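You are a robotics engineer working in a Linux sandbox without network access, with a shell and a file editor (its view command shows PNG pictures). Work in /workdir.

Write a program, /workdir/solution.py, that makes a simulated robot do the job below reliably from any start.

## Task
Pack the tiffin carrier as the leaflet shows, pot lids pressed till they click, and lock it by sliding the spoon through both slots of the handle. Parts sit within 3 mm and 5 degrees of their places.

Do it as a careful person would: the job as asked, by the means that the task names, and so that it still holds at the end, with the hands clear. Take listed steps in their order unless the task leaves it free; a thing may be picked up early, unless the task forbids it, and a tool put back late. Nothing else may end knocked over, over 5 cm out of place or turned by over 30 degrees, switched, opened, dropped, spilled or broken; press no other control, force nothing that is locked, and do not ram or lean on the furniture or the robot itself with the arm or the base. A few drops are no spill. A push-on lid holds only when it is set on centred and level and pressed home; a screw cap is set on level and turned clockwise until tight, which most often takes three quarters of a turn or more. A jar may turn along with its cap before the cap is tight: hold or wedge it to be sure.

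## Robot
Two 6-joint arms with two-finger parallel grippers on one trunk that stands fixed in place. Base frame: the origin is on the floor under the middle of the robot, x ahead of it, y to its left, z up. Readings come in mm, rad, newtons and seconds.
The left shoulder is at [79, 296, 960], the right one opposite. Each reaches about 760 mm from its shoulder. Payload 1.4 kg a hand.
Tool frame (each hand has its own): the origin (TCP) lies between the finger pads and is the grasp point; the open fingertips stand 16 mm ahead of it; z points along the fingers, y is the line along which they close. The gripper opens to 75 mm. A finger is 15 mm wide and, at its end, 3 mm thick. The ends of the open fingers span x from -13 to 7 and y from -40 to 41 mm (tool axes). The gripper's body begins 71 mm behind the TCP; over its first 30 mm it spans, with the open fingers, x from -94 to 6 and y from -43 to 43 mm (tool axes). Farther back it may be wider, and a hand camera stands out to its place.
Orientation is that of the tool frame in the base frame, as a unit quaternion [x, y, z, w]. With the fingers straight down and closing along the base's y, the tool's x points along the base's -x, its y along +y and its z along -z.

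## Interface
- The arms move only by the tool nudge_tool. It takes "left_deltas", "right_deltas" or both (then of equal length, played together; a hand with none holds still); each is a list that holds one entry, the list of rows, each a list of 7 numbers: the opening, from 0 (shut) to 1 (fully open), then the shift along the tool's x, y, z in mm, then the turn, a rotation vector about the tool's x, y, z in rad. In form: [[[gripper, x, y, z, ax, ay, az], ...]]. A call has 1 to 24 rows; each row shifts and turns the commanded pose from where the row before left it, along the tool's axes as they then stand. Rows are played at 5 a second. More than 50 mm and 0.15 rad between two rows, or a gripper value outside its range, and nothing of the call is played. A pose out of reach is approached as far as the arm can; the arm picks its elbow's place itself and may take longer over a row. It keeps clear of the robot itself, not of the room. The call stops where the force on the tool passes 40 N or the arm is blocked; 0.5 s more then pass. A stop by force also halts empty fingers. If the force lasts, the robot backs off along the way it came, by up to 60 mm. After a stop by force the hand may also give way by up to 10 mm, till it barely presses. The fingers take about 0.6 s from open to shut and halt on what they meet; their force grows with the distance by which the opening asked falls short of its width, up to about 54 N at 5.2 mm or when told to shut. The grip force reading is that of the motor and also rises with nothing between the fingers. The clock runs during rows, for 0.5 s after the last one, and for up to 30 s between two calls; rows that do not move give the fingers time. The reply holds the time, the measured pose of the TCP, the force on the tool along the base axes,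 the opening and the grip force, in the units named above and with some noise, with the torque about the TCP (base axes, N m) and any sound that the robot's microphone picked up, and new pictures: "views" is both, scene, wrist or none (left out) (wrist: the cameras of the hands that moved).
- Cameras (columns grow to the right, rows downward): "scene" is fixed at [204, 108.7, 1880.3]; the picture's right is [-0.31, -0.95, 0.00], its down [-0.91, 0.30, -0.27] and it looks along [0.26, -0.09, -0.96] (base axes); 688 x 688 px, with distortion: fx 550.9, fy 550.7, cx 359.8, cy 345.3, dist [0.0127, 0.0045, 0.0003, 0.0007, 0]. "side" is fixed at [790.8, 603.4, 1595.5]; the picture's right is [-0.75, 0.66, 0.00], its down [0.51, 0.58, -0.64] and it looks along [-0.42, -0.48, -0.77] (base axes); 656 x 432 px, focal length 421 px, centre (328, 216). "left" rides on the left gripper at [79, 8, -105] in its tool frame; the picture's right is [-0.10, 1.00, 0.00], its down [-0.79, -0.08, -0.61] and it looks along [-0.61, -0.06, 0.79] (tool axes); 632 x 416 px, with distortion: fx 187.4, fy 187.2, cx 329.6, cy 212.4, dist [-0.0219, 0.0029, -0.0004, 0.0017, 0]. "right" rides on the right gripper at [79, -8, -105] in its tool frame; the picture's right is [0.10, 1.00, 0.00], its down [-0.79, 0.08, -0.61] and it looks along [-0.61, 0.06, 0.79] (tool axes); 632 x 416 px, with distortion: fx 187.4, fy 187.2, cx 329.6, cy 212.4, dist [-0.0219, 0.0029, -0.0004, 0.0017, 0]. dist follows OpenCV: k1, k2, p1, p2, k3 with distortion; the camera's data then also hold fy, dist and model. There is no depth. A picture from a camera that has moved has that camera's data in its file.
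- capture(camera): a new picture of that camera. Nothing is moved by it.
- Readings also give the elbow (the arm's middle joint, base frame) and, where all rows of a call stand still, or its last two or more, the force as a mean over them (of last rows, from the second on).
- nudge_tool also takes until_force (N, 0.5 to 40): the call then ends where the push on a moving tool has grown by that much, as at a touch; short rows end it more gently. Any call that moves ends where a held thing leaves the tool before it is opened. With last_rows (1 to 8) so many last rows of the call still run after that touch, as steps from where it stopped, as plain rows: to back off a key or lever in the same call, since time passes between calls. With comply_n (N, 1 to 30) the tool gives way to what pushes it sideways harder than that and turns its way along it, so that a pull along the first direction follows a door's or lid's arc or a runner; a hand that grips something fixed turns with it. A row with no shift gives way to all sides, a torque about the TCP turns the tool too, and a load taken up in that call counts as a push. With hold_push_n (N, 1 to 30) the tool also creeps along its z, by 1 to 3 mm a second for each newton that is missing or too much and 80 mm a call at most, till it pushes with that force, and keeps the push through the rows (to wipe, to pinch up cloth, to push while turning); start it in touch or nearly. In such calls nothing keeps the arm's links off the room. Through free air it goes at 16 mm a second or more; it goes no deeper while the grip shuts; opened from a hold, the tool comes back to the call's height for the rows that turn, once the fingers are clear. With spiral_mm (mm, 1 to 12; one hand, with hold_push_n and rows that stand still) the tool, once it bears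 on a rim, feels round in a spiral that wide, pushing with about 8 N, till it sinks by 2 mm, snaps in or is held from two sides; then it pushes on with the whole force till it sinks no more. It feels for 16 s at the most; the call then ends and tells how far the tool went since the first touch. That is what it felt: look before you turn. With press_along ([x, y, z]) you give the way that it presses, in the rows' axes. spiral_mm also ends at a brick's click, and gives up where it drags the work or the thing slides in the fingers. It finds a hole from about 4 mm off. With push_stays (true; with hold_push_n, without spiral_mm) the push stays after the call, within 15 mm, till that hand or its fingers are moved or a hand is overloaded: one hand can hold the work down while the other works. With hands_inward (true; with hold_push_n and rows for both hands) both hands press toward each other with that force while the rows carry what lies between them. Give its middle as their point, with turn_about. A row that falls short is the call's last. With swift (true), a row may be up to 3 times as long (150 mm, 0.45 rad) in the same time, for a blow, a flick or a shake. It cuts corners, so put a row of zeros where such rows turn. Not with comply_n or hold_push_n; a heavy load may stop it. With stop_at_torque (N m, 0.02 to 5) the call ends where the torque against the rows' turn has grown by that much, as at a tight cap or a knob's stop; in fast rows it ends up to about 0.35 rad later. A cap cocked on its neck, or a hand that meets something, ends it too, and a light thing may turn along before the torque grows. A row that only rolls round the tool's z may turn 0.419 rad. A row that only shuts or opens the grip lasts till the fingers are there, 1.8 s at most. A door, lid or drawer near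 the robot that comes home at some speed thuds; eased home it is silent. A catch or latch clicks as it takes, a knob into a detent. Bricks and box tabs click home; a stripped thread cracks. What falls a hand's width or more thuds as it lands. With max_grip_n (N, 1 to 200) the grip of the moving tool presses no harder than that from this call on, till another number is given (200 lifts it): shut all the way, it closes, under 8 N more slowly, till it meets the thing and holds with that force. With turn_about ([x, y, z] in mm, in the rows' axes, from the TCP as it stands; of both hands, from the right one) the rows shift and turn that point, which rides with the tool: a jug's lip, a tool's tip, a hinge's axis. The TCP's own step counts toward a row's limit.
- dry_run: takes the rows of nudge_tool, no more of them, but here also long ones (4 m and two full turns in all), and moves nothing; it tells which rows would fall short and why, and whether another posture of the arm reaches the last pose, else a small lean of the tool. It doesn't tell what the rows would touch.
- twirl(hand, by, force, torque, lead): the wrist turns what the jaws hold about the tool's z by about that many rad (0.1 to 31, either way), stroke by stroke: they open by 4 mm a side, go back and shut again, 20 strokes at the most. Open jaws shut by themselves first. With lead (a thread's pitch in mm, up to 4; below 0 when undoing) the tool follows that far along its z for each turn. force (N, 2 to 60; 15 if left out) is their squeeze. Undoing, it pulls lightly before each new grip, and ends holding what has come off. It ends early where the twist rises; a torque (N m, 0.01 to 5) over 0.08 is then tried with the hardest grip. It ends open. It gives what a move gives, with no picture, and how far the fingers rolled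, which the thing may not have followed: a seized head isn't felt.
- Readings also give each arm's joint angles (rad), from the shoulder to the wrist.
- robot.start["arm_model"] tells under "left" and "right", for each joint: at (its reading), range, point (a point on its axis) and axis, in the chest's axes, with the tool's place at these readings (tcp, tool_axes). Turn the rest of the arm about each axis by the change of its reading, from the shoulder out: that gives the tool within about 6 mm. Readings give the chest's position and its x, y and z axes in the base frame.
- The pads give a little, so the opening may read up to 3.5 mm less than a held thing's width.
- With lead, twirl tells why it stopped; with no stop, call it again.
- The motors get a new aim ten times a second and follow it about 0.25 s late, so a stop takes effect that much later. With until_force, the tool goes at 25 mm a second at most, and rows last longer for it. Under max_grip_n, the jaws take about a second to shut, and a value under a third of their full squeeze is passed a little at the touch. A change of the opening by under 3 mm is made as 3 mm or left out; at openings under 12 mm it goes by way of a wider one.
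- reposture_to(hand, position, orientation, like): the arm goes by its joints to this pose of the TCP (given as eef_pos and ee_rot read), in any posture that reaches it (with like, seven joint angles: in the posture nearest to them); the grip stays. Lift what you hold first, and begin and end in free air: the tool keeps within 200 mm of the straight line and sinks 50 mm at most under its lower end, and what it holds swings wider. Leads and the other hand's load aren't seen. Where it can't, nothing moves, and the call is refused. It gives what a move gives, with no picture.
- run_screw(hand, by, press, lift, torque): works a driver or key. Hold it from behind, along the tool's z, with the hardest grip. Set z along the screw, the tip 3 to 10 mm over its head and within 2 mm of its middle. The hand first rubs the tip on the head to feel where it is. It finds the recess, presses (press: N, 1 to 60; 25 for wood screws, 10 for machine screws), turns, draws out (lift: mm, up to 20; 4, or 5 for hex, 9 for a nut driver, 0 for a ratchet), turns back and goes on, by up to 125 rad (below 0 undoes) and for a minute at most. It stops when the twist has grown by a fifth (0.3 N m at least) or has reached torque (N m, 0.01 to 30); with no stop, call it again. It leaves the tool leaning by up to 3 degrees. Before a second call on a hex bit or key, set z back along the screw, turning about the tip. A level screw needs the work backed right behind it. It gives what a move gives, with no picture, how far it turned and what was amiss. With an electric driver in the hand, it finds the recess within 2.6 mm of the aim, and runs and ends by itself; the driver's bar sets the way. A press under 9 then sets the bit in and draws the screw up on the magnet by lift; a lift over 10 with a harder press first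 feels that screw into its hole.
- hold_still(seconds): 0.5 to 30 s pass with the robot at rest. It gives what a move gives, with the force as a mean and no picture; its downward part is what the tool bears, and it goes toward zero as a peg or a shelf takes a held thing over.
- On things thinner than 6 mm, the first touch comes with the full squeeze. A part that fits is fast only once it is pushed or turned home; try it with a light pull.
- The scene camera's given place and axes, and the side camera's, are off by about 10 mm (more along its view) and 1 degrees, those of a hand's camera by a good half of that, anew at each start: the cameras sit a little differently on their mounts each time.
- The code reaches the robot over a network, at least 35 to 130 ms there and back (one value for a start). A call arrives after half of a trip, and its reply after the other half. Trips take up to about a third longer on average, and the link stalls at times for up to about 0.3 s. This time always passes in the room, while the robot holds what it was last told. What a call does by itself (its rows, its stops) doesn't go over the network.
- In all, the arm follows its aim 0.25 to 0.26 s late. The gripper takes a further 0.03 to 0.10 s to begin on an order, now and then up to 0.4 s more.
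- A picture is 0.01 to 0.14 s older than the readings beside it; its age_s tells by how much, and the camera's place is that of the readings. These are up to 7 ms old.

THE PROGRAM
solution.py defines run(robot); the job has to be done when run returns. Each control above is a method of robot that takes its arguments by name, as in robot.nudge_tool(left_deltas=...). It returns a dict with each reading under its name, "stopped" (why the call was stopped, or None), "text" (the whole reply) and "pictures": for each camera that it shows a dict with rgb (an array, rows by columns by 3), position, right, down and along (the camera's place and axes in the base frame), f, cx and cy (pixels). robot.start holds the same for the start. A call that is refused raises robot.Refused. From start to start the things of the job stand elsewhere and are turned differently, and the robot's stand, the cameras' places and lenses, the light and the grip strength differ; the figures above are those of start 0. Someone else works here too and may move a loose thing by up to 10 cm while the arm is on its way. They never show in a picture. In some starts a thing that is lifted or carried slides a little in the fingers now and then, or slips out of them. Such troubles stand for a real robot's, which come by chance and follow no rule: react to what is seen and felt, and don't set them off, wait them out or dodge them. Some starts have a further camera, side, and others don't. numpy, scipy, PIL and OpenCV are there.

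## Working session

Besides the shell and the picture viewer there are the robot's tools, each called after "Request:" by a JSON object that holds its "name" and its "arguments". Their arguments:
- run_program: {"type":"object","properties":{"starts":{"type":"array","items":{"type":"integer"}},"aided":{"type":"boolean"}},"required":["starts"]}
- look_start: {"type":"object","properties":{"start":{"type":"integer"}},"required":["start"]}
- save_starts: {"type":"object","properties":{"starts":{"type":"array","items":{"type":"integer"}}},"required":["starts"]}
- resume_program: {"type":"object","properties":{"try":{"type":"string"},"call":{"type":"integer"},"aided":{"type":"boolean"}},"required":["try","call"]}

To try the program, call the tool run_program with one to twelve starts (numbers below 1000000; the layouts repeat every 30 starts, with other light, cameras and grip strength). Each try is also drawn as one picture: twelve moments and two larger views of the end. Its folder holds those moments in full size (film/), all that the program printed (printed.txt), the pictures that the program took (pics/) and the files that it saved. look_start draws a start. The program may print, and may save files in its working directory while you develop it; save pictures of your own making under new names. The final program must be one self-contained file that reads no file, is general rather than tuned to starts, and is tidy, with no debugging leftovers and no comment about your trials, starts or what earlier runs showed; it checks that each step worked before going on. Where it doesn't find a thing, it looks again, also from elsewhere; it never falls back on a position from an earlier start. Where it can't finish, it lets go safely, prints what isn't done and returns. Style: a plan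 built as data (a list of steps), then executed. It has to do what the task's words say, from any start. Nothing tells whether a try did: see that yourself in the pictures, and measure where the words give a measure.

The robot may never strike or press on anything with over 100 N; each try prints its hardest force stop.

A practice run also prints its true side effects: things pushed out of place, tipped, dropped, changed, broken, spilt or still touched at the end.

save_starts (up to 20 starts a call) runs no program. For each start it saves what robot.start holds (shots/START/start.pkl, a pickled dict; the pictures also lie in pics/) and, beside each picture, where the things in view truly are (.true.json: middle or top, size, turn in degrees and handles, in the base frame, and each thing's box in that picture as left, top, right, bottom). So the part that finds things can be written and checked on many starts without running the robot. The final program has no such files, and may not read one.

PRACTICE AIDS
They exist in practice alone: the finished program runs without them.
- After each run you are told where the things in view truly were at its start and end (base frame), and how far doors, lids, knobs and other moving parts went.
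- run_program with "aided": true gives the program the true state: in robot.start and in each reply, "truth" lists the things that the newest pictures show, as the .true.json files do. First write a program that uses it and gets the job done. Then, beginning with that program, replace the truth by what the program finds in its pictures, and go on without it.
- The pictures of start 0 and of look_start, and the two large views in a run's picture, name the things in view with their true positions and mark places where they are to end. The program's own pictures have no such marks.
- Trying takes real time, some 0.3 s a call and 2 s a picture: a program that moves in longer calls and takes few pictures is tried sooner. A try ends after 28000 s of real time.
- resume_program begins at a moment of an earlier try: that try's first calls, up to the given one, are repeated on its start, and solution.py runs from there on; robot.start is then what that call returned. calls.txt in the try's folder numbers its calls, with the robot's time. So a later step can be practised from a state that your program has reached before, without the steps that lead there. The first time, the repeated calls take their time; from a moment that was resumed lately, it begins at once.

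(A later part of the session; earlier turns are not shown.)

```bash
cd /workdir && ls && wc -l src/*.py
```

```text
a1.py
a2.py
build.sh
cal.json
cal.pkl
cal.py
calshapes.py
cams.pkl
core.py
crop.py
dev.py
e.py
e1.py
e2.py
e3.py
e4.py
e5.py
e6.py
e7.py
ed.py
explib.py
extra.py
fit0.py
fs.py
fs2.py
fs3.py
g1.pkl
g1.py
geo.py
hooks.py
kin.py
lagstat.py
lg.py
m1.py
m2.py
m3.py
mk.py
mont.py
off.py
ov.py
ov2.py
params.json
pics
reg.pkl
runs
sc.py
sc2.py
sc3.py
sc4.py
shots
solution.py
src
src_old1
src_old2
start0
t.py
thr.py
tp.py
tr.py
ts.py
tsv.py
tw.py
v
x_dry.py
x_k.py
  274 src/s1_geometry.py
  220 src/s2_parts.py
  127 src/s3_pictures.py
   88 src/s4_arms.py
  253 src/s5_belief.py
   72 src/s6_search.py
  283 src/s7_world.py
  108 src/s8_planning.py
  422 src/s9_job.py
 1847 total
```

```bash
cd /workdir && cat src/s9*.py
```

```text
# ---------------------------------------------------------------- how each part is handled

@dataclass
class Handling:
    """The tool's poses on a part to choose from, the part's width between the pads, and the force to hold it with.

    The fingers are `spare` wider than the part as they come and `release` wider as they leave. Where they don't fit
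    in beside it, they let it go from the least of the `drops` that gives them room.
    """
    grips: np.ndarray
    width: float
    force: float = 200.0
    spare: float = 12.0
    release: float = 4.0
    drops: tuple = (0,)
    lift: float = 55.0


def grips(places, holds, rolls=(0,)):
    return np.array([place @ turn(X, roll) @ hold for place, hold, roll in product(places, holds, rolls)])


def both_ways(places):
    return [place @ way for place in places for way in HALF_TURNS]


ACROSS = turn(Z, 90)
TIN_RIMS = both_ways([way @ shift(0, 64, TIN_HEIGHT) for way in headings(10) if abs(way[1, 1]) < 0.9])
TIN = Handling(grips(TIN_RIMS, [pinch(20, pitch) for pitch in range(10, 61, 10)]), 3, spare=20, release=12)
LADDOO = Handling(grips([shift(z=17.7)], [nip(1.5, 12, pitch) for pitch in range(0, 51, 10)], (-10, 0, 10)),
                  37, force=3, drops=(8, 12, 16, 20, 24))
HANDLING = {
    "frame": Handling(grips(both_ways([shift(0, 69, STRAP_TOP - 11)]), [nip(-2, 3, pitch) for pitch in range(10, 61, 10)]),
                      2.8, spare=22, release=16, lift=12),
    "red tin": TIN, "green tin": TIN, "yellow tin": TIN, "orange laddoo": LADDOO, "white laddoo": LADDOO,
    "pot": Handling(grips([shift(z=35)], [pinch(10, pitch) for pitch in range(0, 56, 5)]), 40, force=15, release=3, drops=(0, 4)),
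    "pot lid": Handling(grips([shift(z=11)], [pinch(7, pitch) for pitch in range(0, 56, 5)]), 45.5, release=3),
    "divider": Handling(grips(both_ways([turn(Z, 45) @ shift(x, 0, 36) for x in (25, 35)]),
                              [pinch(16, pitch) for pitch in range(10, 51, 10)]), 2.6, spare=20, release=10),
    "roll": Handling(grips([shift(0, y, 10.3) @ ACROSS for y in (-12, 0, 12)], [nip(1.5, 12, pitch) for pitch in range(0, 51, 10)],
                           range(-30, 31, 10)), 21, force=3, drops=(0, 4, 8, 12, 16)),
    "carrier lid": Handling(grips([shift(z=24)], [pinch(13, pitch) for pitch in range(10, 51, 5)]), 28.4, force=40, spare=16, release=10),
    "handle": Handling(grips([shift(z=70.3) @ ACROSS], [nip(-2, 6, pitch) for pitch in range(0, 51, 10)], range(-75, 76, 15)),
                       17, release=10),
    "spoon": Handling(grips([shift(0, -88.2, 2.5) @ ACROSS], [nip(-2, 6, pitch) for pitch in range(30, 46, 5)]), 34, release=10),
}


# ---------------------------------------------------------------- the plan

@dataclass
class Step:
    """An action of the job on a part. Its place is given in the frame of its base, or in the world if it has none.

    The part comes by way of the `entry` offsets from that place, with a look at each. One that `clicks` is pressed home.
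    """
    action: str
    name: str
    base: str = None
    place: np.ndarray = None
    entry: tuple = ()
    clicks: bool = False


def from_above(*heights):
    return tuple((0, 0, height) for height in heights + (0,))


def between_the_straps(height, *lower):
    return ((-80, 0, height),) + from_above(height, *lower)


PLAN = [
    Step("draw_near", "frame", entry=from_above(12)),
    Step("pack", "red tin", "frame", shift(z=FRAME_FLOOR), between_the_straps(172, 150, 12)),
    *[Step("pack", "pot", "red tin", pose(seat[:3, 3]), from_above(65, 22, 8)) for seat in SEATS[::-1]],
    *[Step("pack", "pot lid", "red tin", pose(seat[:3, 3] + 28 * Z), from_above(38, 22, 11), clicks=True) for seat in SEATS[::-1]],
    Step("lay_flat", "carrier lid", entry=from_above(55, 12)),
    Step("pack", "green tin", "frame", shift(z=FRAME_FLOOR + TIN_PITCH), between_the_straps(122, 100, 12)),
    Step("pack", "divider", "green tin", shift(z=TIN_FLOOR), from_above(65, 40, 12)),
    *[Step("pack", "orange laddoo", "green tin", shift(0, y, TIN_FLOOR), from_above(65, 35)) for y in (35, -35)],
    *[Step("pack", "white laddoo", "green tin", shift(x, 0, TIN_FLOOR), from_above(65, 35)) for x in (35, -35)],
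    Step("pack", "yellow tin", "frame", shift(z=FRAME_FLOOR + 2 * TIN_PITCH), between_the_straps(72, 50, 12)),
    *[Step("pack", "roll", "yellow tin", shift(x, 0, TIN_FLOOR), from_above(65, 28)) for x in (-34, 0, 34)],
    Step("pack", "carrier lid", "yellow tin", shift(z=TIN_PITCH), between_the_straps(14)),
    Step("pack", "handle", "frame", shift(z=169.5), from_above(60, 45, 28)),
    Step("pack", "spoon", "frame", shift(0, -16.3, 181.2), tuple((0, -y, 0) for y in (200, 184, 174, 160, 100, 50, 36, 20, 0))),
]


# ---------------------------------------------------------------- the job

@dataclass
class Way:
    """Which arm takes which part from where with what grip. The turns are those that leave the part as it is."""
    cost: float
    arm: Arm
    part: Body
    origin: np.ndarray
    grip: np.ndarray
    put_turn: np.ndarray
    drop: float


class Job:
    """Carries out the steps of the plan."""

    ATTEMPTS = 5
    HOVER = 55.0
    GIVE = 8.0
    EASY = 12.0

    def __init__(self, robot):
        self.world = World(robot)
        self.frame = self.world["frame"]
        self.lost, self.packed, self.homes, self.frame_home = list(self.world.bodies), [], {}, None
        self.way, self.trail = None, []
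        self.random = np.random.default_rng(0)

    # -------- choosing

    def goal(self, step):
        """Where a step's part belongs. A base that is alike from both sides is taken as it faces the robot."""
        if step.base is None:
            return step.place
        base = self.world[step.base]
        return min(base.pose @ base.shape.turns, key=lambda frame: abs(yaw_of(frame))) @ step.place

    def candidates(self, step):
        """The parts that a step may use; one that lies amiss in the carrier comes first."""
        parts = [body for body in self.world.bodies if body.name == step.name and body not in self.packed]
        return [part for part in parts if part.parent is not None] or parts

    def choose(self, step, whim=0.0):
        """The easiest way to do a step. With some whim, a way that is nearly as easy may be taken."""
        world, handling, parts, ways = self.world, HANDLING[step.name], self.candidates(step), []
        turns, goal = parts[0].shape.turns, self.goal(step)
        offsets = np.array(step.entry, float) @ goal[:3, :3].T
        offsets = np.concatenate([between(pose(b), pose(a), 35, 1)[:, :3, 3] for a, b in zip(offsets, offsets[1:])])
        for arm in world.arms:
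            picks = []
            for part in parts:
                tools = part.pose @ turns[:, None] @ handling.grips
                paths = [tools, drawn_back(tools, 25), drawn_back(tools, self.HOVER), moved(tools, handling.lift * Z)]
                picks.append(strain(arm, np.stack(paths, 2), handling.width + handling.spare, world.solids(), 4))
            for drop in handling.drops if np.isfinite(picks).any() else ():
                tools = goal @ turns[:, None] @ handling.grips
                low = moved(tools, (drop - 4 * step.clicks) * Z)
                paths = [low, drawn_back(low, 30)] + [moved(tools, np.maximum(offset, (-np.inf, -np.inf, drop))) for offset in offsets]
                puts = strain(arm, np.stack(paths, 2), handling.width + handling.release, world.solids(parts[0]), 2)
                puts += 0.5 * drop + whim * self.random.random(puts.shape[1])
                for part, pick in zip(parts, picks):
                    k = np.argmin(pick.min(0) + puts.min(0))
                    ways.append(Way(pick[:, k].min() + puts[:, k].min(), arm, part, part.pose @ turns[pick[:, k].argmin()],
                                    handling.grips[k], turns[puts[:, k].argmin()], drop))
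        way = min(ways, key=lambda way: way.cost, default=None)
        if way is None or not np.isfinite(way.cost):
            raise Setback(f"the {step.name} is out of reach")
        return way

    def rehearse(self, place, limit):
        """By how much the steps would be harder than easy with the frame at a place. Gives up at a limit."""
        before = [(body, body.parent, body.local) for body in self.world.bodies]
        self.frame.local, total = place, 0.0
        for step in PLAN:
            if step.base is not None and total < limit:
                try:
                    way = self.choose(step)
                    part, cost = way.part, way.cost - 0.4 * way.drop
                except Setback:
                    part, cost = self.candidates(step)[0], 100.0
                total += max(0.0, cost - self.EASY)
                part.parent = self.world[step.base]
                part.local = inverse(part.parent.pose) @ self.goal(step)
                self.packed.append(part)
        for body, parent, local in before:
            body.parent, body.local = parent, local
        self.packed = []
        return total

    # -------- moving and looking

    def travel(self, arm, goal):
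        """Moves by a clear way: briskly where there is room, else in corrected steps."""
        corners = []
        for corner, clear in route(arm, goal, self.world.solids(arm.load)) + [(None, 0)]:
            if clear > 10:
                corners.append(corner)
                continue
            if corners:
                arm.go(corners)
                corners = []
            if corner is not None and not arm.creep(corner, 3, leg=40 + 8 * max(clear, 0)):
                raise Setback(f"something is in the way of the {arm.side} hand")

    def park(self, arm):
        if apart(arm.pose, arm.parking())[0] > 60:
            self.travel(arm, arm.parking())

    def watch(self, arm, *bodies):
        """Looks closely at things, any of which may have shifted a little. What fits badly is sought more widely.

        Other things that have plainly left their places are noted as lost.
        """
        world, picture = self.world, self.world.take_picture(arm)

        def seek(things, factor):
            for body in things:
                body.may_have_moved(factor)
            if things:
                world.sight(picture, arm)

        def worse_than(least, things):
            return [body for body in things if world.fit(body) < least]

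        seek(bodies, 1)
        gone = [body for body in worse_than(0.2, bodies) if body.parent is None or body is arm.load and body.seen > 120]
        missing = [body for body in world.bodies if body.is_missing() and body not in (*bodies, *self.lost)]
        seek(worse_than(0.3, bodies) + missing, 3)
        self.lost += [body for body in missing if body.is_missing()]
        for factor in 8, 2:
            seek(worse_than(0.3, gone), factor)
        for body in worse_than(0.25, gone):
            raise Setback(f"the {body.name} is not where it was", worse_than(0.25, gone))

    def around(self, step):
        """The things that a step's part goes into."""
        return [body for body in self.world.bodies if step.base and self.world[step.base].rides_on(body)]

    # -------- taking and putting

    def take(self, way, step):
        arm, part, handling = way.arm, way.part, HANDLING[step.name]
        leans = tilt_of(way.origin) > 3
        part.settle(part.parent, way.origin, doubt(2, 2, 2, 2) if leans or part.parent else doubt(2, 0.3, 0.3, 2))
        self.travel(arm, drawn_back(part.pose @ way.grip, self.HOVER))
        arm.set_gap(handling.width + handling.spare)
        self.watch(arm, part)
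        if self.lost:
            raise Setback(f"the {self.lost[0].name} has been moved")
        self.trail = [drawn_back(part.pose @ way.grip, self.HOVER)]
        if apart(arm.pose, self.trail[0])[0] > 4:
            arm.creep(self.trail[0], 2.5)
            self.watch(arm, part)
        if not arm.creep(part.pose @ way.grip, 1.2, leg=30, give=self.GIVE):
            raise Setback(f"the fingers came down on the {part.name}", [part])
        arm.set_gap(0, handling.force)
        if abs(arm.gap - handling.width + 1) > 4 or arm.gap < 0.5:
            raise Setback(f"the fingers missed the {part.name}", [part])
        if part.parent is None:
            self.homes[part], exits = part.pose, [handling.lift * Z]
        else:
            exits = np.array(step.entry[-2::-1]) @ self.goal(step)[:3, :3].T
        off_centre = (inverse(arm.pose) @ part.pose @ way.grip)[1, 3]
        part.settle(arm.hand, moved(part.pose, -off_centre * arm.pose[:3, 1]), doubt(0.5, 0.5, 1, 1))
        arm.load, arm.sounds, self.trail = part, [], []
        for target in [moved(arm.pose, offset) for offset in exits]:
            arm.creep(target, 6, leg=60)

    def holding_at(self, way, step, offset):
        """The tool's pose when it holds the part at an offset from its place."""
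        if apart(way.part.local, inverse(way.grip))[1] > 12:
            raise Setback(f"the {step.name} has turned in the fingers")
        offset = np.maximum(offset, (-np.inf, -np.inf, way.drop))
        return self.goal(step) @ pose(offset) @ way.put_turn @ inverse(way.part.local)

    def advance(self, way, step, start, end):
        """Brings the held part from one offset to the next. Where it catches, it tries again a little aside."""
        arm, is_last = way.arm, not any(end)
        across = (X, Y) if start[1] == end[1] else (X, Z)
        self.trail.append(arm.pose)
        for aside in [0 * X] + [size * axis for axis in across[::-1] for size in (1.5, -1.5)]:
            if aside.any():
                arm.creep(self.trail[-1], 3)
                self.watch(arm, way.part, *self.around(step))
                arm.creep(self.holding_at(way, step, start + aside), 1.0)
            if arm.creep(self.holding_at(way, step, end + aside), 1.5 if is_last and not way.drop else 1.0, give=self.GIVE):
                if not is_last:
                    return self.watch(arm, way.part, *self.around(step))
                if not step.clicks or arm.press_down():
                    return None
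        raise Setback(f"the {step.name} does not go in")

    def release(self, way, base):
        arm, part, handling = way.arm, way.part, HANDLING[way.part.name]
        frame = moved(part.pose, -way.drop * Z)
        if base is None:
            frame = pose((*frame[:2, 3], TABLE_HEIGHT)) @ turn(Z, yaw_of(frame))
        rests = base is None or way.drop
        part.settle(base, frame, doubt(2, 0.3, 0.3, 2) if rests else doubt(1.5, 1.5, 1.5, 1.5))
        arm.load, self.trail = None, []
        arm.set_gap(max(handling.width, arm.gap + 1) + handling.release)
        arm.creep(drawn_back(arm.pose, 30), 6)

    def put(self, way, step):
        arm, part = way.arm, way.part
        self.travel(arm, self.holding_at(way, step, step.entry[0]))
        part.may_have_moved(2)
        self.watch(arm, part, *self.around(step))
        if arm.error(self.holding_at(way, step, step.entry[0])) > 2.5:
            arm.creep(self.holding_at(way, step, step.entry[0]), 2)
        for start, end in zip(step.entry, step.entry[1:]):
            self.advance(way, step, start, end)
        self.release(way, step.base and self.world[step.base])
        self.watch(arm, part, *self.around(step))

    def move(self, step, whim):
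        """Takes a part to its place and leaves it there."""
        self.way = way = self.choose(step, whim)
        for arm in self.world.arms:
            if arm is not way.arm:
                self.park(arm)
        self.take(way, step)
        self.put(way, step)

    def misfit(self, part, step):
        """How many mm and degrees a part is off its place."""
        misses = [to_vector(inverse(self.goal(step) @ way) @ part.pose) * part.shape.shown for way in part.shape.turns]
        miss = min(misses, key=lambda miss: np.linalg.norm(miss[3:]))
        return np.linalg.norm(miss[:3]), np.degrees(np.linalg.norm(miss[3:]))

    # -------- the actions

    def is_vacant(self, place, body):
        """Whether a tin could stand at a place if the body were away."""
        disc = carry(place, np.r_[ring(70, 8, 36), ring(35, 8)])
        return all(solid.distance(disc).min() > 12 for solid in self.world.solids(body))

    def draw_near(self, step, whim):
        """Shifts the empty frame by less than 5 cm from its home if that brings the steps better within reach."""
        home = min(self.frame_home @ HALF_TURNS, key=lambda frame: abs(yaw_of(frame)))
        best, least = None, self.rehearse(self.frame.pose, np.inf) - 3
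        for angle in 180, 215, 145, 250, 110:
            place = moved(home, np.maximum(40 * turn(Z, angle)[:3, 0], (-36, -40, 0))) @ turn(Z, -12)
            if least > 3 and self.is_vacant(place, self.frame):
                total = self.rehearse(place, least)
                best, least = (place, total) if total < least else (best, least)
        if best is not None:
            self.move(replace(step, place=best), whim)

    def lay_flat(self, step, whim):
        """A lid that leans on a tin is laid where the first tin stood, so that it doesn't fall."""
        if tilt_of(self.world[step.name].pose) > 5:
            self.move(replace(step, place=pose(self.homes[self.packed[0]][:3, 3])), whim)

    def pack(self, step, whim):
        self.move(step, whim)
        distance, angle = self.misfit(self.way.part, step)
        if (distance > 4 or angle > 5) and not (self.way.drop or step.clicks):
            raise Setback(f"the {step.name} is {distance:.1f} mm and {angle:.1f} degrees off its place")
        self.packed.append(self.way.part)

    # -------- after a setback

    def free_hand(self):
        """Takes the working hand back out the way it came, and puts back what it still holds."""
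        way, trail, self.way, self.trail = self.way, self.trail, None, []
        if way is None:
            return
        arm, part, handling = way.arm, way.part, HANDLING[way.part.name]
        if arm.load and arm.gap < max(handling.width - 8, 0.5):
            part.settle(None, shift(), np.zeros(6))
            arm.load = None
            self.lost.append(part)
        if not arm.load and not arm.opening:
            arm.set_gap(handling.width + handling.release)
        for target in trail[::-1]:
            arm.creep(target, 3)
        if arm.load:
            self.way = way
            self.put_back(way)
            self.way = None

    def put_back(self, way):
        """Sets the held part down at its home: level if the arm can, else with the hand as it took it."""
        arm, part, lift = way.arm, way.part, HANDLING[way.part.name].lift * Z
        tools = [self.homes[part] @ heading @ hold for heading in part.shape.turns for hold in (inverse(part.local), way.grip)]
        tool = max(tools, key=lambda tool: arm.room(np.array([tool, moved(tool, lift)])).min() > 1.5)
        self.travel(arm, moved(tool, lift))
        arm.creep(tool, 2, leg=15, give=self.GIVE)
        self.release(replace(way, drop=0), None)
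        self.lost.append(part)

    def find_lost(self):
        for arm in self.world.arms:
            self.park(arm)
        self.world.survey([body for body in self.world.bodies if body in self.lost and body.parent is None])
        self.lost = []
        if self.frame_home is None:
            self.frame_home = self.frame.pose

    def do(self, step):
        """Does one step, and begins it anew after a setback."""
        for attempt in range(self.ATTEMPTS):
            try:
                self.free_hand()
                if self.lost:
                    self.find_lost()
                getattr(self, step.action)(step, whim=2.0 * attempt)
                self.way = None
                return True
            except Setback as setback:
                print(f"{step.name}: {setback}")
                self.lost += setback.lost
        return False

    def finish(self):
        """Lets go of whatever is held and takes the hands away."""
        for action in self.free_hand, *[lambda arm=arm: self.park(arm) for arm in self.world.arms]:
            try:
                action()
            except Setback as setback:
                print(setback)


def run(robot):
    job, steps = Job(robot), list(PLAN)
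    while steps and job.do(steps[0]):
        steps.pop(0)
    job.finish()
    left = [step.name for step in steps if step.action == "pack"]
    print("Not done: " + ", ".join(left) if left else "The carrier is packed and locked.")
```

```bash
cd /workdir && cat src/s1*.py src/s2*.py
```

```text
"""Packs the tiffin carrier as its leaflet shows and locks it with the spoon.

Every part is known by its shape. The program finds the parts in its pictures, keeps one estimate of
where they, the hands and the cameras truly are, and works through PLAN step by step. Lengths are in mm.
"""
from dataclasses import dataclass, replace
from functools import cached_property, lru_cache
from itertools import permutations, product

import cv2
import numpy as np
from scipy.sparse.csgraph import dijkstra
from scipy.spatial.transform import Rotation

# ---------------------------------------------------------------- geometry

X, Y, Z = np.eye(3)
STILL = np.eye(4)[None]


def pose(place=(0, 0, 0), axes=np.eye(3)):
    """A pose as a 4 x 4 matrix, or a stack of them for a stack of places."""
    result = np.zeros(np.shape(place)[:-1] + (4, 4))
    result[..., :3, :3], result[..., :3, 3], result[..., 3, 3] = axes, place, 1
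    return result


def shift(x=0.0, y=0.0, z=0.0):
    return pose((x, y, z))


def turn(axis, degrees):
    return from_vector(np.r_[0, 0, 0, axis * np.radians(degrees)])


def from_vector(six):
    """The pose of a shift and a rotation vector."""
    axes = Rotation.from_rotvec(six[..., 3:].reshape(-1, 3)).as_matrix()
    return pose(six[..., :3], axes.reshape(six.shape[:-1] + (3, 3)))


def to_vector(frame):
    return np.r_[frame[:3, 3], Rotation.from_matrix(frame[:3, :3]).as_rotvec()]


def inverse(frame):
    return np.linalg.inv(frame)


def carry(frame, points):
    """Points given in a frame (or in each of a stack of frames), expressed in its parent."""
    points = np.asarray(points, float)
    origin = frame[..., None, :3, 3] if points.ndim > 1 else frame[..., :3, 3]
    return points @ np.swapaxes(frame[..., :3, :3], -1, -2) + origin


def moved(frame, offset):
    """The frame, shifted along its parent's axes."""
    return pose(offset) @ frame


def unit(vectors):
    vectors = np.asarray(vectors, float)
    return vectors / np.maximum(np.linalg.norm(vectors, axis=-1, keepdims=True), 1e-12)


def dot(a, b):
    return (a * b).sum(-1)


def yaw_of(frame):
    return np.degrees(np.arctan2(frame[1, 0] - frame[0, 1], frame[0, 0] + frame[1, 1]))


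def tilt_of(frame):
    return np.degrees(np.arccos(np.clip(frame[2, 2], -1, 1)))


def apart(a, b):
    """The distance and the angle in degrees between two poses."""
    six = to_vector(inverse(a) @ b)
    return np.linalg.norm(six[:3]), np.degrees(np.linalg.norm(six[3:]))


def between(a, b, step, degrees):
    """Even steps on the straight way from pose a (left out) to pose b."""
    distance, angle = apart(a, b)
    count = int(max(1, np.ceil(distance / step), np.ceil(angle / degrees)))
    return a @ from_vector(np.outer(np.arange(1, count + 1) / count, to_vector(inverse(a) @ b)))


def headings(step, span=360):
    """Turns about z, a step apart, that cover a span of degrees."""
    return np.array([turn(Z, angle) for angle in np.arange(-span / 2, span / 2, step)])


def adjoint(frame):
    """Maps a small motion in the frame's own axes to a twist about the world's origin."""
    result = np.zeros((6, 6))
    result[:3, :3] = result[3:, 3:] = frame[:3, :3]
    result[:3, 3:] = np.cross(frame[:3, 3], frame[:3, :3].T).T
    return result


def pointing(heading, pitch, roll=0.0):
    """A tool that points down, leaned forward by pitch and sideways by roll, then turned to a heading."""
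    return turn(Z, heading) @ turn(X, roll) @ turn(Y, 180 - pitch)


# ---------------------------------------------------------------- shapes

@dataclass
class Solid:
    """A box (half sizes) or a tube along z (inner radius, outer radius, half height), padded all round."""
    frame: np.ndarray
    is_tube: bool
    size: np.ndarray
    padding: float = 0.0

    def placed(self, frame):
        return Solid(frame @ self.frame, self.is_tube, self.size, self.padding)

    def half_extent(self):
        return (self.size[[1, 1, 2]] if self.is_tube else self.size) + self.padding

    @cached_property
    def bounds(self):
        """The middle and the half sizes of an upright box around the solid."""
        return self.frame[:3, 3], np.abs(self.frame[:3, :3]) @ self.half_extent()

    def distance(self, points):
        """How far points lie outside of the solid (negative inside)."""
        local = (points - self.frame[:3, 3]) @ self.frame[:3, :3]
        if self.is_tube:
            inner, outer, half = self.size
            radius = np.hypot(local[:, 0], local[:, 1])
            across = np.maximum(radius - outer, inner - radius) if inner else radius - outer
            beyond = np.c_[across, np.abs(local[:, 2]) - half]
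        else:
            beyond = np.abs(local) - self.size
        return np.linalg.norm(np.maximum(beyond, 0), axis=1) + np.minimum(beyond.max(1), 0) - self.padding

    def hides(self, eye, points):
        """Which points lie behind the solid, seen from the eye."""
        start = (eye - self.frame[:3, 3]) @ self.frame[:3, :3]
        way = (points - eye) @ self.frame[:3, :3] + 1e-9
        half = np.maximum(self.size + 0.68 * self.padding - 0.25, 0.05)
        ends = (np.stack([-half, half])[:, None] - start) / way
        enter, leave = np.maximum(ends.min(0), 0), np.minimum(ends.max(0), 1)
        if not self.is_tube:
            return enter.max(1) < leave.min(1)

        def crossings(radius):
            a, b = dot(way[:, :2], way[:, :2]), way[:, :2] @ start[:2]
            root = np.sqrt(np.maximum(b * b - a * (start[:2] @ start[:2] - radius ** 2), 0))
            return (-b - root) / a, (-b + root) / a

        first, last = crossings(half[1])
        enter, leave = np.maximum(enter[:, 2], first), np.minimum(leave[:, 2], last)
        first, last = crossings(self.size[0] + 0.25 if self.size[0] else 0)
        return (enter < leave) & ~((enter >= first) & (leave <= last))

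    def balls(self):
        """Points with radii that stand for the solid when it is carried past other things."""
        def spread(half):
            return np.linspace(-half, half, int(np.ceil(half / 5)) + 1)

        if self.is_tube:
            radius, angles = self.size[1], np.linspace(0, 2 * np.pi, int(self.size[1] * 0.6) + 2)[1:]
            points = [(radius * np.cos(a), radius * np.sin(a), z) for a in angles for z in spread(self.size[2])]
        else:
            points = list(product(*map(spread, self.size)))
        return np.c_[carry(self.frame, points), np.full(len(points), self.padding)]


def hidden_by(solids, eye, points):
    """Which of the points lie behind one of the solids."""
    hidden = np.zeros(len(points), bool)
    length = np.linalg.norm(points - eye, axis=1)
    sight = (points - eye) / length[:, None]
    for solid in solids:
        way, reach = solid.frame[:3, 3] - eye, np.linalg.norm(solid.half_extent())
        along = sight @ way
        near = np.flatnonzero((way @ way - along ** 2 < reach ** 2) & (along < length + reach) & ~hidden)
        if len(near):
            hidden[near] = solid.hides(eye, points[near])
    return hidden


class Shape:
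    """The edges and colours by which a thing shows in pictures, and the solids that it fills.

    No other thing on the table can come within `radius` of its origin. `rests` are the poses in which it
    is sought there, `turns` leave it as it is, and `shown` tells which of its six motions can be seen.
    """

    SPACING = 2.5

    def __init__(self, radius=0.0, rests=STILL, turns=STILL, shown=(1, 1, 1, 1, 1, 1)):
        self.radius, self.rests, self.turns, self.shown = radius, rests, turns, np.array(shown)
        self.points = np.zeros((0, 3))
        self.spans = np.zeros((0, 3))
        self.rods = []
        self.globes = []
        self.solids = []
        self.colour = None
        self.spots = self.around = np.zeros((0, 3))

    def path(self, corners, closed=False, spacing=SPACING):
        corners = np.asarray(corners, float)
        if closed:
            corners = np.r_[corners, corners[:1]]
        for a, b in zip(corners[:-1], corners[1:]):
            count = max(1, round(np.linalg.norm(b - a) / spacing))
            self.points = np.r_[self.points, a + np.outer((np.arange(count) + 0.5) / count, b - a)]
            self.spans = np.r_[self.spans, np.tile((b - a) / count, (count, 1))]

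    def circle(self, frame, radius, stretch=1.0):
        count = max(16, round(2 * np.pi * radius / self.SPACING))
        angle = (np.arange(count) + 0.5) * 2 * np.pi / count
        cos, sin, scale = np.cos(angle), np.sin(angle), [radius * stretch, radius, 0]
        self.points = np.r_[self.points, carry(frame, np.c_[cos, sin, cos] * scale)]
        self.spans = np.r_[self.spans, np.c_[-sin, cos, cos] * scale * 2 * np.pi / count @ frame[:3, :3].T]

    def rectangle(self, frame, half_x, half_y, spacing=SPACING):
        corners = np.array([[-1, -1, 0], [1, -1, 0], [1, 1, 0], [-1, 1, 0]]) * [half_x, half_y, 0]
        self.path(carry(frame, corners), closed=True, spacing=spacing)

    def rod(self, a, b, radius):
        self.rods.append((np.array(a, float), np.array(b, float), radius))

    def box(self, low, high, frame=np.eye(4)):
        low, high = np.array(low, float), np.array(high, float)
        self.solids.append(Solid(frame @ pose((low + high) / 2), False, np.abs(high - low) / 2))

    def tube(self, inner, outer, low, high, frame=np.eye(4), padding=0.0):
        size = np.array([inner, outer, (high - low) / 2])
        self.solids.append(Solid(frame @ shift(z=(low + high) / 2), True, size, padding))

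    def paint(self, colour, spots, around=()):
        """The thing has this colour at the spots, and what lies around it has not."""
        self.colour, self.spots, self.around = colour, np.array(spots, float), np.array(around, float).reshape(-1, 3)

    def outline(self, eye):
        """Edge points and the stretch of edge that each stands for, as seen from a place."""
        points, spans = [self.points], [self.spans]
        for a, b, radius in self.rods:
            axis = unit(b - a)
            out = eye - a - axis * ((eye - a) @ axis)
            if np.linalg.norm(out) < 1.05 * radius:
                continue
            cos = radius / np.linalg.norm(out)
            count = max(1, round(np.linalg.norm(b - a) / self.SPACING))
            middle = a + np.outer((np.arange(count) + 0.5) / count, b - a)
            for sin in np.sqrt(1 - cos ** 2) * np.array([-1, 1]):
                points.append(middle + radius * (cos * unit(out) + sin * np.cross(axis, unit(out))))
                spans.append(np.tile((b - a) / count, (count, 1)))
        for centre, radii in self.globes:
            out = (eye - centre) / radii
            cos = min(0.9, 1 / np.linalg.norm(out))
            sin = np.sqrt(1 - cos ** 2)
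            u = unit(np.cross(out, [0.31, 0.83, 0.02]))
            v = np.cross(unit(out), u)
            angle = np.arange(48)[:, None] * np.pi / 24
            points.append(centre + radii * (cos * unit(out) + sin * (np.cos(angle) * u + np.sin(angle) * v)))
            spans.append(radii * sin * np.pi / 24 * (np.cos(angle) * v - np.sin(angle) * u))
        return np.concatenate(points), np.concatenate(spans)


def ring(radius, z, count=12):
    angle = (np.arange(count) + 0.5) * 2 * np.pi / count
    return np.c_[radius * np.cos(angle), radius * np.sin(angle), np.full(count, z)]


# ---------------------------------------------------------------- the parts
# Each part's origin is the middle of its underside; y runs from strap to strap.

HALF_TURNS, ANY_TURN = headings(180), headings(10)
ROUND = dict(turns=ANY_TURN, shown=(1, 1, 1, 1, 1, 0))
ALONG_Y = turn(X, -90)
TIN_RADIUS, TIN_BORE, TIN_HEIGHT, TIN_FLOOR, TIN_PITCH = 66.0, 62.8, 56.0, 3.4, 50.0
FRAME_FLOOR, STRAP_INSIDE, STRAP_OUTSIDE, STRAP_TOP = 3.7, 67.6, 70.4, 210.7
TIN_BAND = ring(TIN_RADIUS, 23, 24)
SEATS = [turn(Z, angle) @ shift(34.0, 0, TIN_FLOOR) for angle in (0, 120, 240)]


def frame_shape():
    shape = Shape(60, headings(4, 180), HALF_TURNS)
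    shape.circle(shift(z=7), 65.4)
    shape.circle(shift(z=7), TIN_BORE)
    shape.tube(0, TIN_BORE, 0, FRAME_FLOOR)
    shape.tube(TIN_BORE, 65.4, 0, 7)
    for side in HALF_TURNS:
        for y in STRAP_INSIDE, STRAP_OUTSIDE:
            half = np.array([[13, y, 10], [13, y, 199], [8.3, y, STRAP_TOP]])
            shape.path(carry(side, np.r_[half, half[::-1] * [-1, 1, 1]]))
            shape.rectangle(side @ shift(0, y, 182.5) @ ALONG_Y, 7, 3.3)
        shape.box((-13, STRAP_INSIDE, 0), (13, STRAP_OUTSIDE, 200), side)
        shape.box((-9, STRAP_INSIDE, 200), (9, STRAP_OUTSIDE, STRAP_TOP), side)
    shape.paint("steel", np.r_[ring(8, FRAME_FLOOR), ring(52, FRAME_FLOOR)], ring(76, 4))
    return shape


def tin_shape(colour):
    shape = Shape(60, headings(6, 180), STILL if colour == "red" else HALF_TURNS)
    for radius, z in (TIN_RADIUS, TIN_HEIGHT), (TIN_BORE, TIN_HEIGHT), (TIN_RADIUS, 34.2), (TIN_RADIUS, 12.6):
        shape.circle(shift(z=z), radius)
    shape.rod((0, 0, 12), (0, 0, 54), TIN_RADIUS)
    shape.tube(TIN_BORE, TIN_RADIUS, 6, TIN_HEIGHT)
    shape.tube(0, 61, 0, TIN_FLOOR)
    shape.tube(58, 62, TIN_FLOOR, 7)
    for side in HALF_TURNS:
        for x, y, z in (17.4, 75.8, 50), (14.8, 73.2, 50), (17.4, 75.8, 40.2):
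            shape.path(carry(side, [(-x, 65, z), (-x, y, z), (x, y, z), (x, 65, z)]), spacing=1.8)
        shape.box((-17.5, 73.2, 40), (17.5, 76, 50), side)
        shape.box((-17.5, 65, 40), (-15, 76, 50), side)
        shape.box((15, 65, 40), (17.5, 76, 50), side)
    if colour == "red":
        for seat in SEATS:
            shape.circle(seat @ shift(z=3), 22.2)
    if colour == "yellow":
        for x in -51, -17, 17, 51:
            shape.box((x - 1.2, -28, TIN_FLOOR), (x + 1.2, 28, 10))
    shape.paint("steel", ring(64.5, TIN_HEIGHT), ring(73, TIN_HEIGHT))
    return shape


def pot_shape():
    shape = Shape(18, **ROUND)
    shape.circle(shift(z=35), 20)
    shape.circle(shift(z=35), 18)
    shape.rod((0, 0, 3), (0, 0, 34), 20)
    shape.tube(18.2, 20, 0, 35)
    shape.tube(0, 18.2, 0, 29.4)
    shape.paint("chutney", ring(9, 29.5), ring(27, 29.5))
    return shape


def pot_lid_shape():
    shape = Shape(20, **ROUND)
    shape.circle(shift(z=11.3), 22.7)
    shape.circle(shift(z=0.3), 22.7)
    shape.tube(0, 22.7, 0, 11)
    shape.paint("blue", ring(15, 11), ring(30, 8))
    return shape


def divider_shape():
    shape = Shape(30, headings(5, 90), headings(90))
    for angle in 45, -45:
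        blade = turn(Z, angle)
        shape.rectangle(blade @ shift(z=36), 60, 1.3)
        shape.box((-60, -1.3, 0), (60, 1.3, 36), blade)
        for x in -60, 60:
            shape.path(carry(blade, [(x, 0, 1), (x, 0, 35)]))
    return shape


def laddoo_shape(colour):
    shape = Shape(16, turns=ANY_TURN, shown=(1, 1, 1, 0, 0, 0))
    shape.globes.append((np.array([0, 0, 17.7]), np.array([19, 19, 17.7])))
    shape.tube(0, 0.7, 17.7, 17.7, padding=18)
    shape.paint(colour, ring(10, 32.5), ring(26, 17.7))
    return shape


def roll_shape():
    shape = Shape(9, headings(10, 180), HALF_TURNS, shown=(1, 1, 1, 1, 0, 1))
    shape.rod((0, -32, 10.3), (0, 32, 10.3), 10.5)
    for y in -35.5, 35.5:
        shape.circle(shift(0, y, 10.3) @ ALONG_Y, 9.5)
    shape.tube(0, 9.5, -35, 35, shift(z=10.3) @ ALONG_Y, padding=1)
    shape.paint("white", [(0, y, 20.8) for y in range(-28, 29, 7)], ring(1, 10.3) * [19, 50, 1])
    return shape


def lid_shape():
    shape = Shape(50, np.r_[STILL, headings(30) @ shift(z=21) @ turn(X, 21)], **ROUND)
    shape.circle(shift(z=8), TIN_RADIUS)
    shape.circle(shift(z=24), 14.2)
    shape.tube(0, TIN_RADIUS, 5.5, 8)
    shape.tube(0, 61, 0, 5.5)
    shape.tube(0, 14.2, 8, 24)
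    shape.paint("black", ring(8, 24), ring(35, 8))
    return shape


def handle_shape():
    shape = Shape(15, headings(6, 180), HALF_TURNS)
    shape.rod((0, -37, 70.3), (0, 37, 70.3), 8.5)
    shape.tube(0, 8.5, -38, 38, shift(z=70.3) @ ALONG_Y)
    for side in HALF_TURNS:
        shape.circle(side @ shift(0, 38, 70.3) @ ALONG_Y, 8.5)
        shape.rectangle(side @ shift(0, 69.3, 42.8), 17.3, 5.6)
        shape.rectangle(side @ shift(0, 75, 13.5) @ ALONG_Y, 8.5, 4.5)
        for x, y in product((-17.3, 17.3), (63.7, 74.9)):
            shape.path(carry(side, [(x, y, 1), (x, y, 42)]))
        shape.box((-17.3, 63.7, 0), (17.3, 74.9, 42.8), side)
        shape.box((-2.5, 38, 68), (2.5, 66, 73), side)
        shape.box((-2.5, 64, 43), (2.5, 71, 70), side)
    shape.paint("black", [(0, y, 78.8) for y in range(-32, 33, 8)], ring(1, 70.3) * [19, 58, 1])
    return shape


def spoon_shape():
    """Its origin lies under the middle of the shank, with the bowl toward -y."""
    shape = Shape(10, headings(3) @ shift(z=15.7))
    half = np.array([[5.1, -61, 2.5], [5.1, 101, 2.5], [0.5, 113, 2.5]])
    shape.path(np.r_[half, half[::-1] * [-1, 1, 1]])
    shape.circle(shift(0, -88.2, 4), 25.5, stretch=17 / 25.5)
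    shape.box((-5.1, -64, 0), (5.1, 104, 2.5))
    shape.box((-2, 104, 0), (2, 113, 2.5))
    for y in -80, -96:
        shape.tube(0, 16, -4, 3.5, shift(y=y))
    shape.paint("steel", [(0, y, 3.6) for y in range(-100, 100, 8)], ring(1, 2.5) * [25, 130, 1])
    return shape


def leaflet_shape():
    shape = Shape(0, headings(2, 60))
    sheet = shift(z=5) @ turn(Y, -60) @ shift(150.5)
    shape.rectangle(sheet, 150.5, 210.5, spacing=7)
    shape.box((-150.5, -210.5, -3), (150.5, 210.5, 0), sheet)
    shape.paint("white", carry(sheet, list(product((-147, -140), range(-200, 201, 50), [0]))))
    return shape


# ---------------------------------------------------------------- the gripper, in its tool frame

# Cuts through a finger: z, x of its back edge, its thickness. Its front edge is straight.
FINGER = np.array([[16, -3, 2.8], [14, -5, 3.1], [8, -11.7, 4.2], [0, -19.8, 5.5], [-10, -28.1, 7.2],
                   [-22, -38, 12], [-34, -51, 17], [-44, -68, 21], [-52, -94, 24.1], [-63, -94, 24.1]])
FINGER_FRONT = 7.0
PALM = np.array(list(product((-94, 8), (-46, 46), (-62, -88))), float)
MOTOR = np.array(list(product((-70, -15), (-29, 29), (-88, -130))), float)
CAMERA_BALLS = np.array([(x, 0, -120, 7) for x in range(-10, 81, 10)] + [(90, 0, -113, 27)], float)
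EXTREMITIES = np.r_[CAMERA_BALLS[-1:], [(-84, -35, -75, 14), (-84, 35, -75, 14), (0, 0, 0, 25)]]


def finger_cuts(gap):
    """The corners of the cuts through both fingers, as (finger, cut, corner, xyz)."""
    cuts = np.array([list(product((back, FINGER_FRONT), (gap / 2, gap / 2 + thickness), [z]))
                     for z, back, thickness in FINGER])
    return np.array([cuts, cuts * [1, -1, 1]])


@lru_cache
def gripper_balls(gap):
    """Points with radii that cover the fingers, the palm, the motor and the camera."""
    balls = []
    for z in np.r_[16:-28:-4, -28:-64:-7]:
        back, thickness = (np.interp(-z, -FINGER[:, 0], FINGER[:, column]) for column in (1, 2))
        x = FINGER_FRONT - 0.35 * thickness
        while True:
            radius = np.interp(x, (back, FINGER_FRONT), (min(thickness, 8), thickness)) / 2
            balls += [(max(x, back + 0.7 * radius), side * (gap / 2 + radius), z, radius) for side in (-1, 1)]
            if x < back + 0.7 * radius:
                break
            x -= radius + 2
    width = max(46, gap / 2 + 24) - 11
    balls += list(product(np.linspace(-83, -3, 7), np.linspace(-width, width, 6), [-75], [14]))
    balls += [(-84, 0, -96, 16)] + [(-44, 0, z, 30) for z in range(-100, -201, -20)]
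    return np.r_[np.array(balls, float), CAMERA_BALLS]


def gripper_shape(gap, side):
    """The edges of the fingers that their own camera sees. The two grippers mirror each other."""
    shape = Shape()
    front = np.c_[np.full(8, 6.9), FINGER[1:9, 2], FINGER[1:9, 0]]
    back = np.c_[FINGER[1:6, 1], (10.4 - FINGER[1:6, 0]) / 22.5, FINGER[1:6, 0]]
    edges = [(sign, edge) for sign in (1, -1) for edge in [front] + [back] * (gap > 40)]
    edges.append((1, np.array([[7.5, 5, -60.9], [7.5, 20, -60.9]])))
    if gap > 60:
        edges += [(1, np.array([[3, 24.15, -61.1], [-14, 24.15, -61.1]])),
                  (-1, np.array([[7.8, -8, -62.9], [7.8, -33, -62.9]])),
                  (-1, np.array([[4.6, -35.1, -64], [4.6, -35.1, -69]]))]
    for sign, edge in edges:
        shape.path((edge + [0, gap / 2, 0]) * [1, -sign * side, 1], spacing=2)
    return shape


def pinch(depth, pitch):
    """The tool's pose when its pads reach that deep below a level edge along x, centred on the origin."""
    cos, sin = np.cos(np.radians(pitch)), np.sin(np.radians(pitch))
    front = FINGER[0, 0] - (depth + min(sin, 0) * 10) / cos
    span = (26.8 - 0.92 * front) / (cos + 0.92 * sin)
    return pointing(0, pitch) @ shift(span / 2 * cos - FINGER_FRONT, 0, -front - span / 2 * sin)


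def nip(x, z, pitch):
    """The tool's pose when the spot (x, z) of its pads lies beside the origin."""
    return pointing(0, pitch) @ shift(-x, 0, -z)
```

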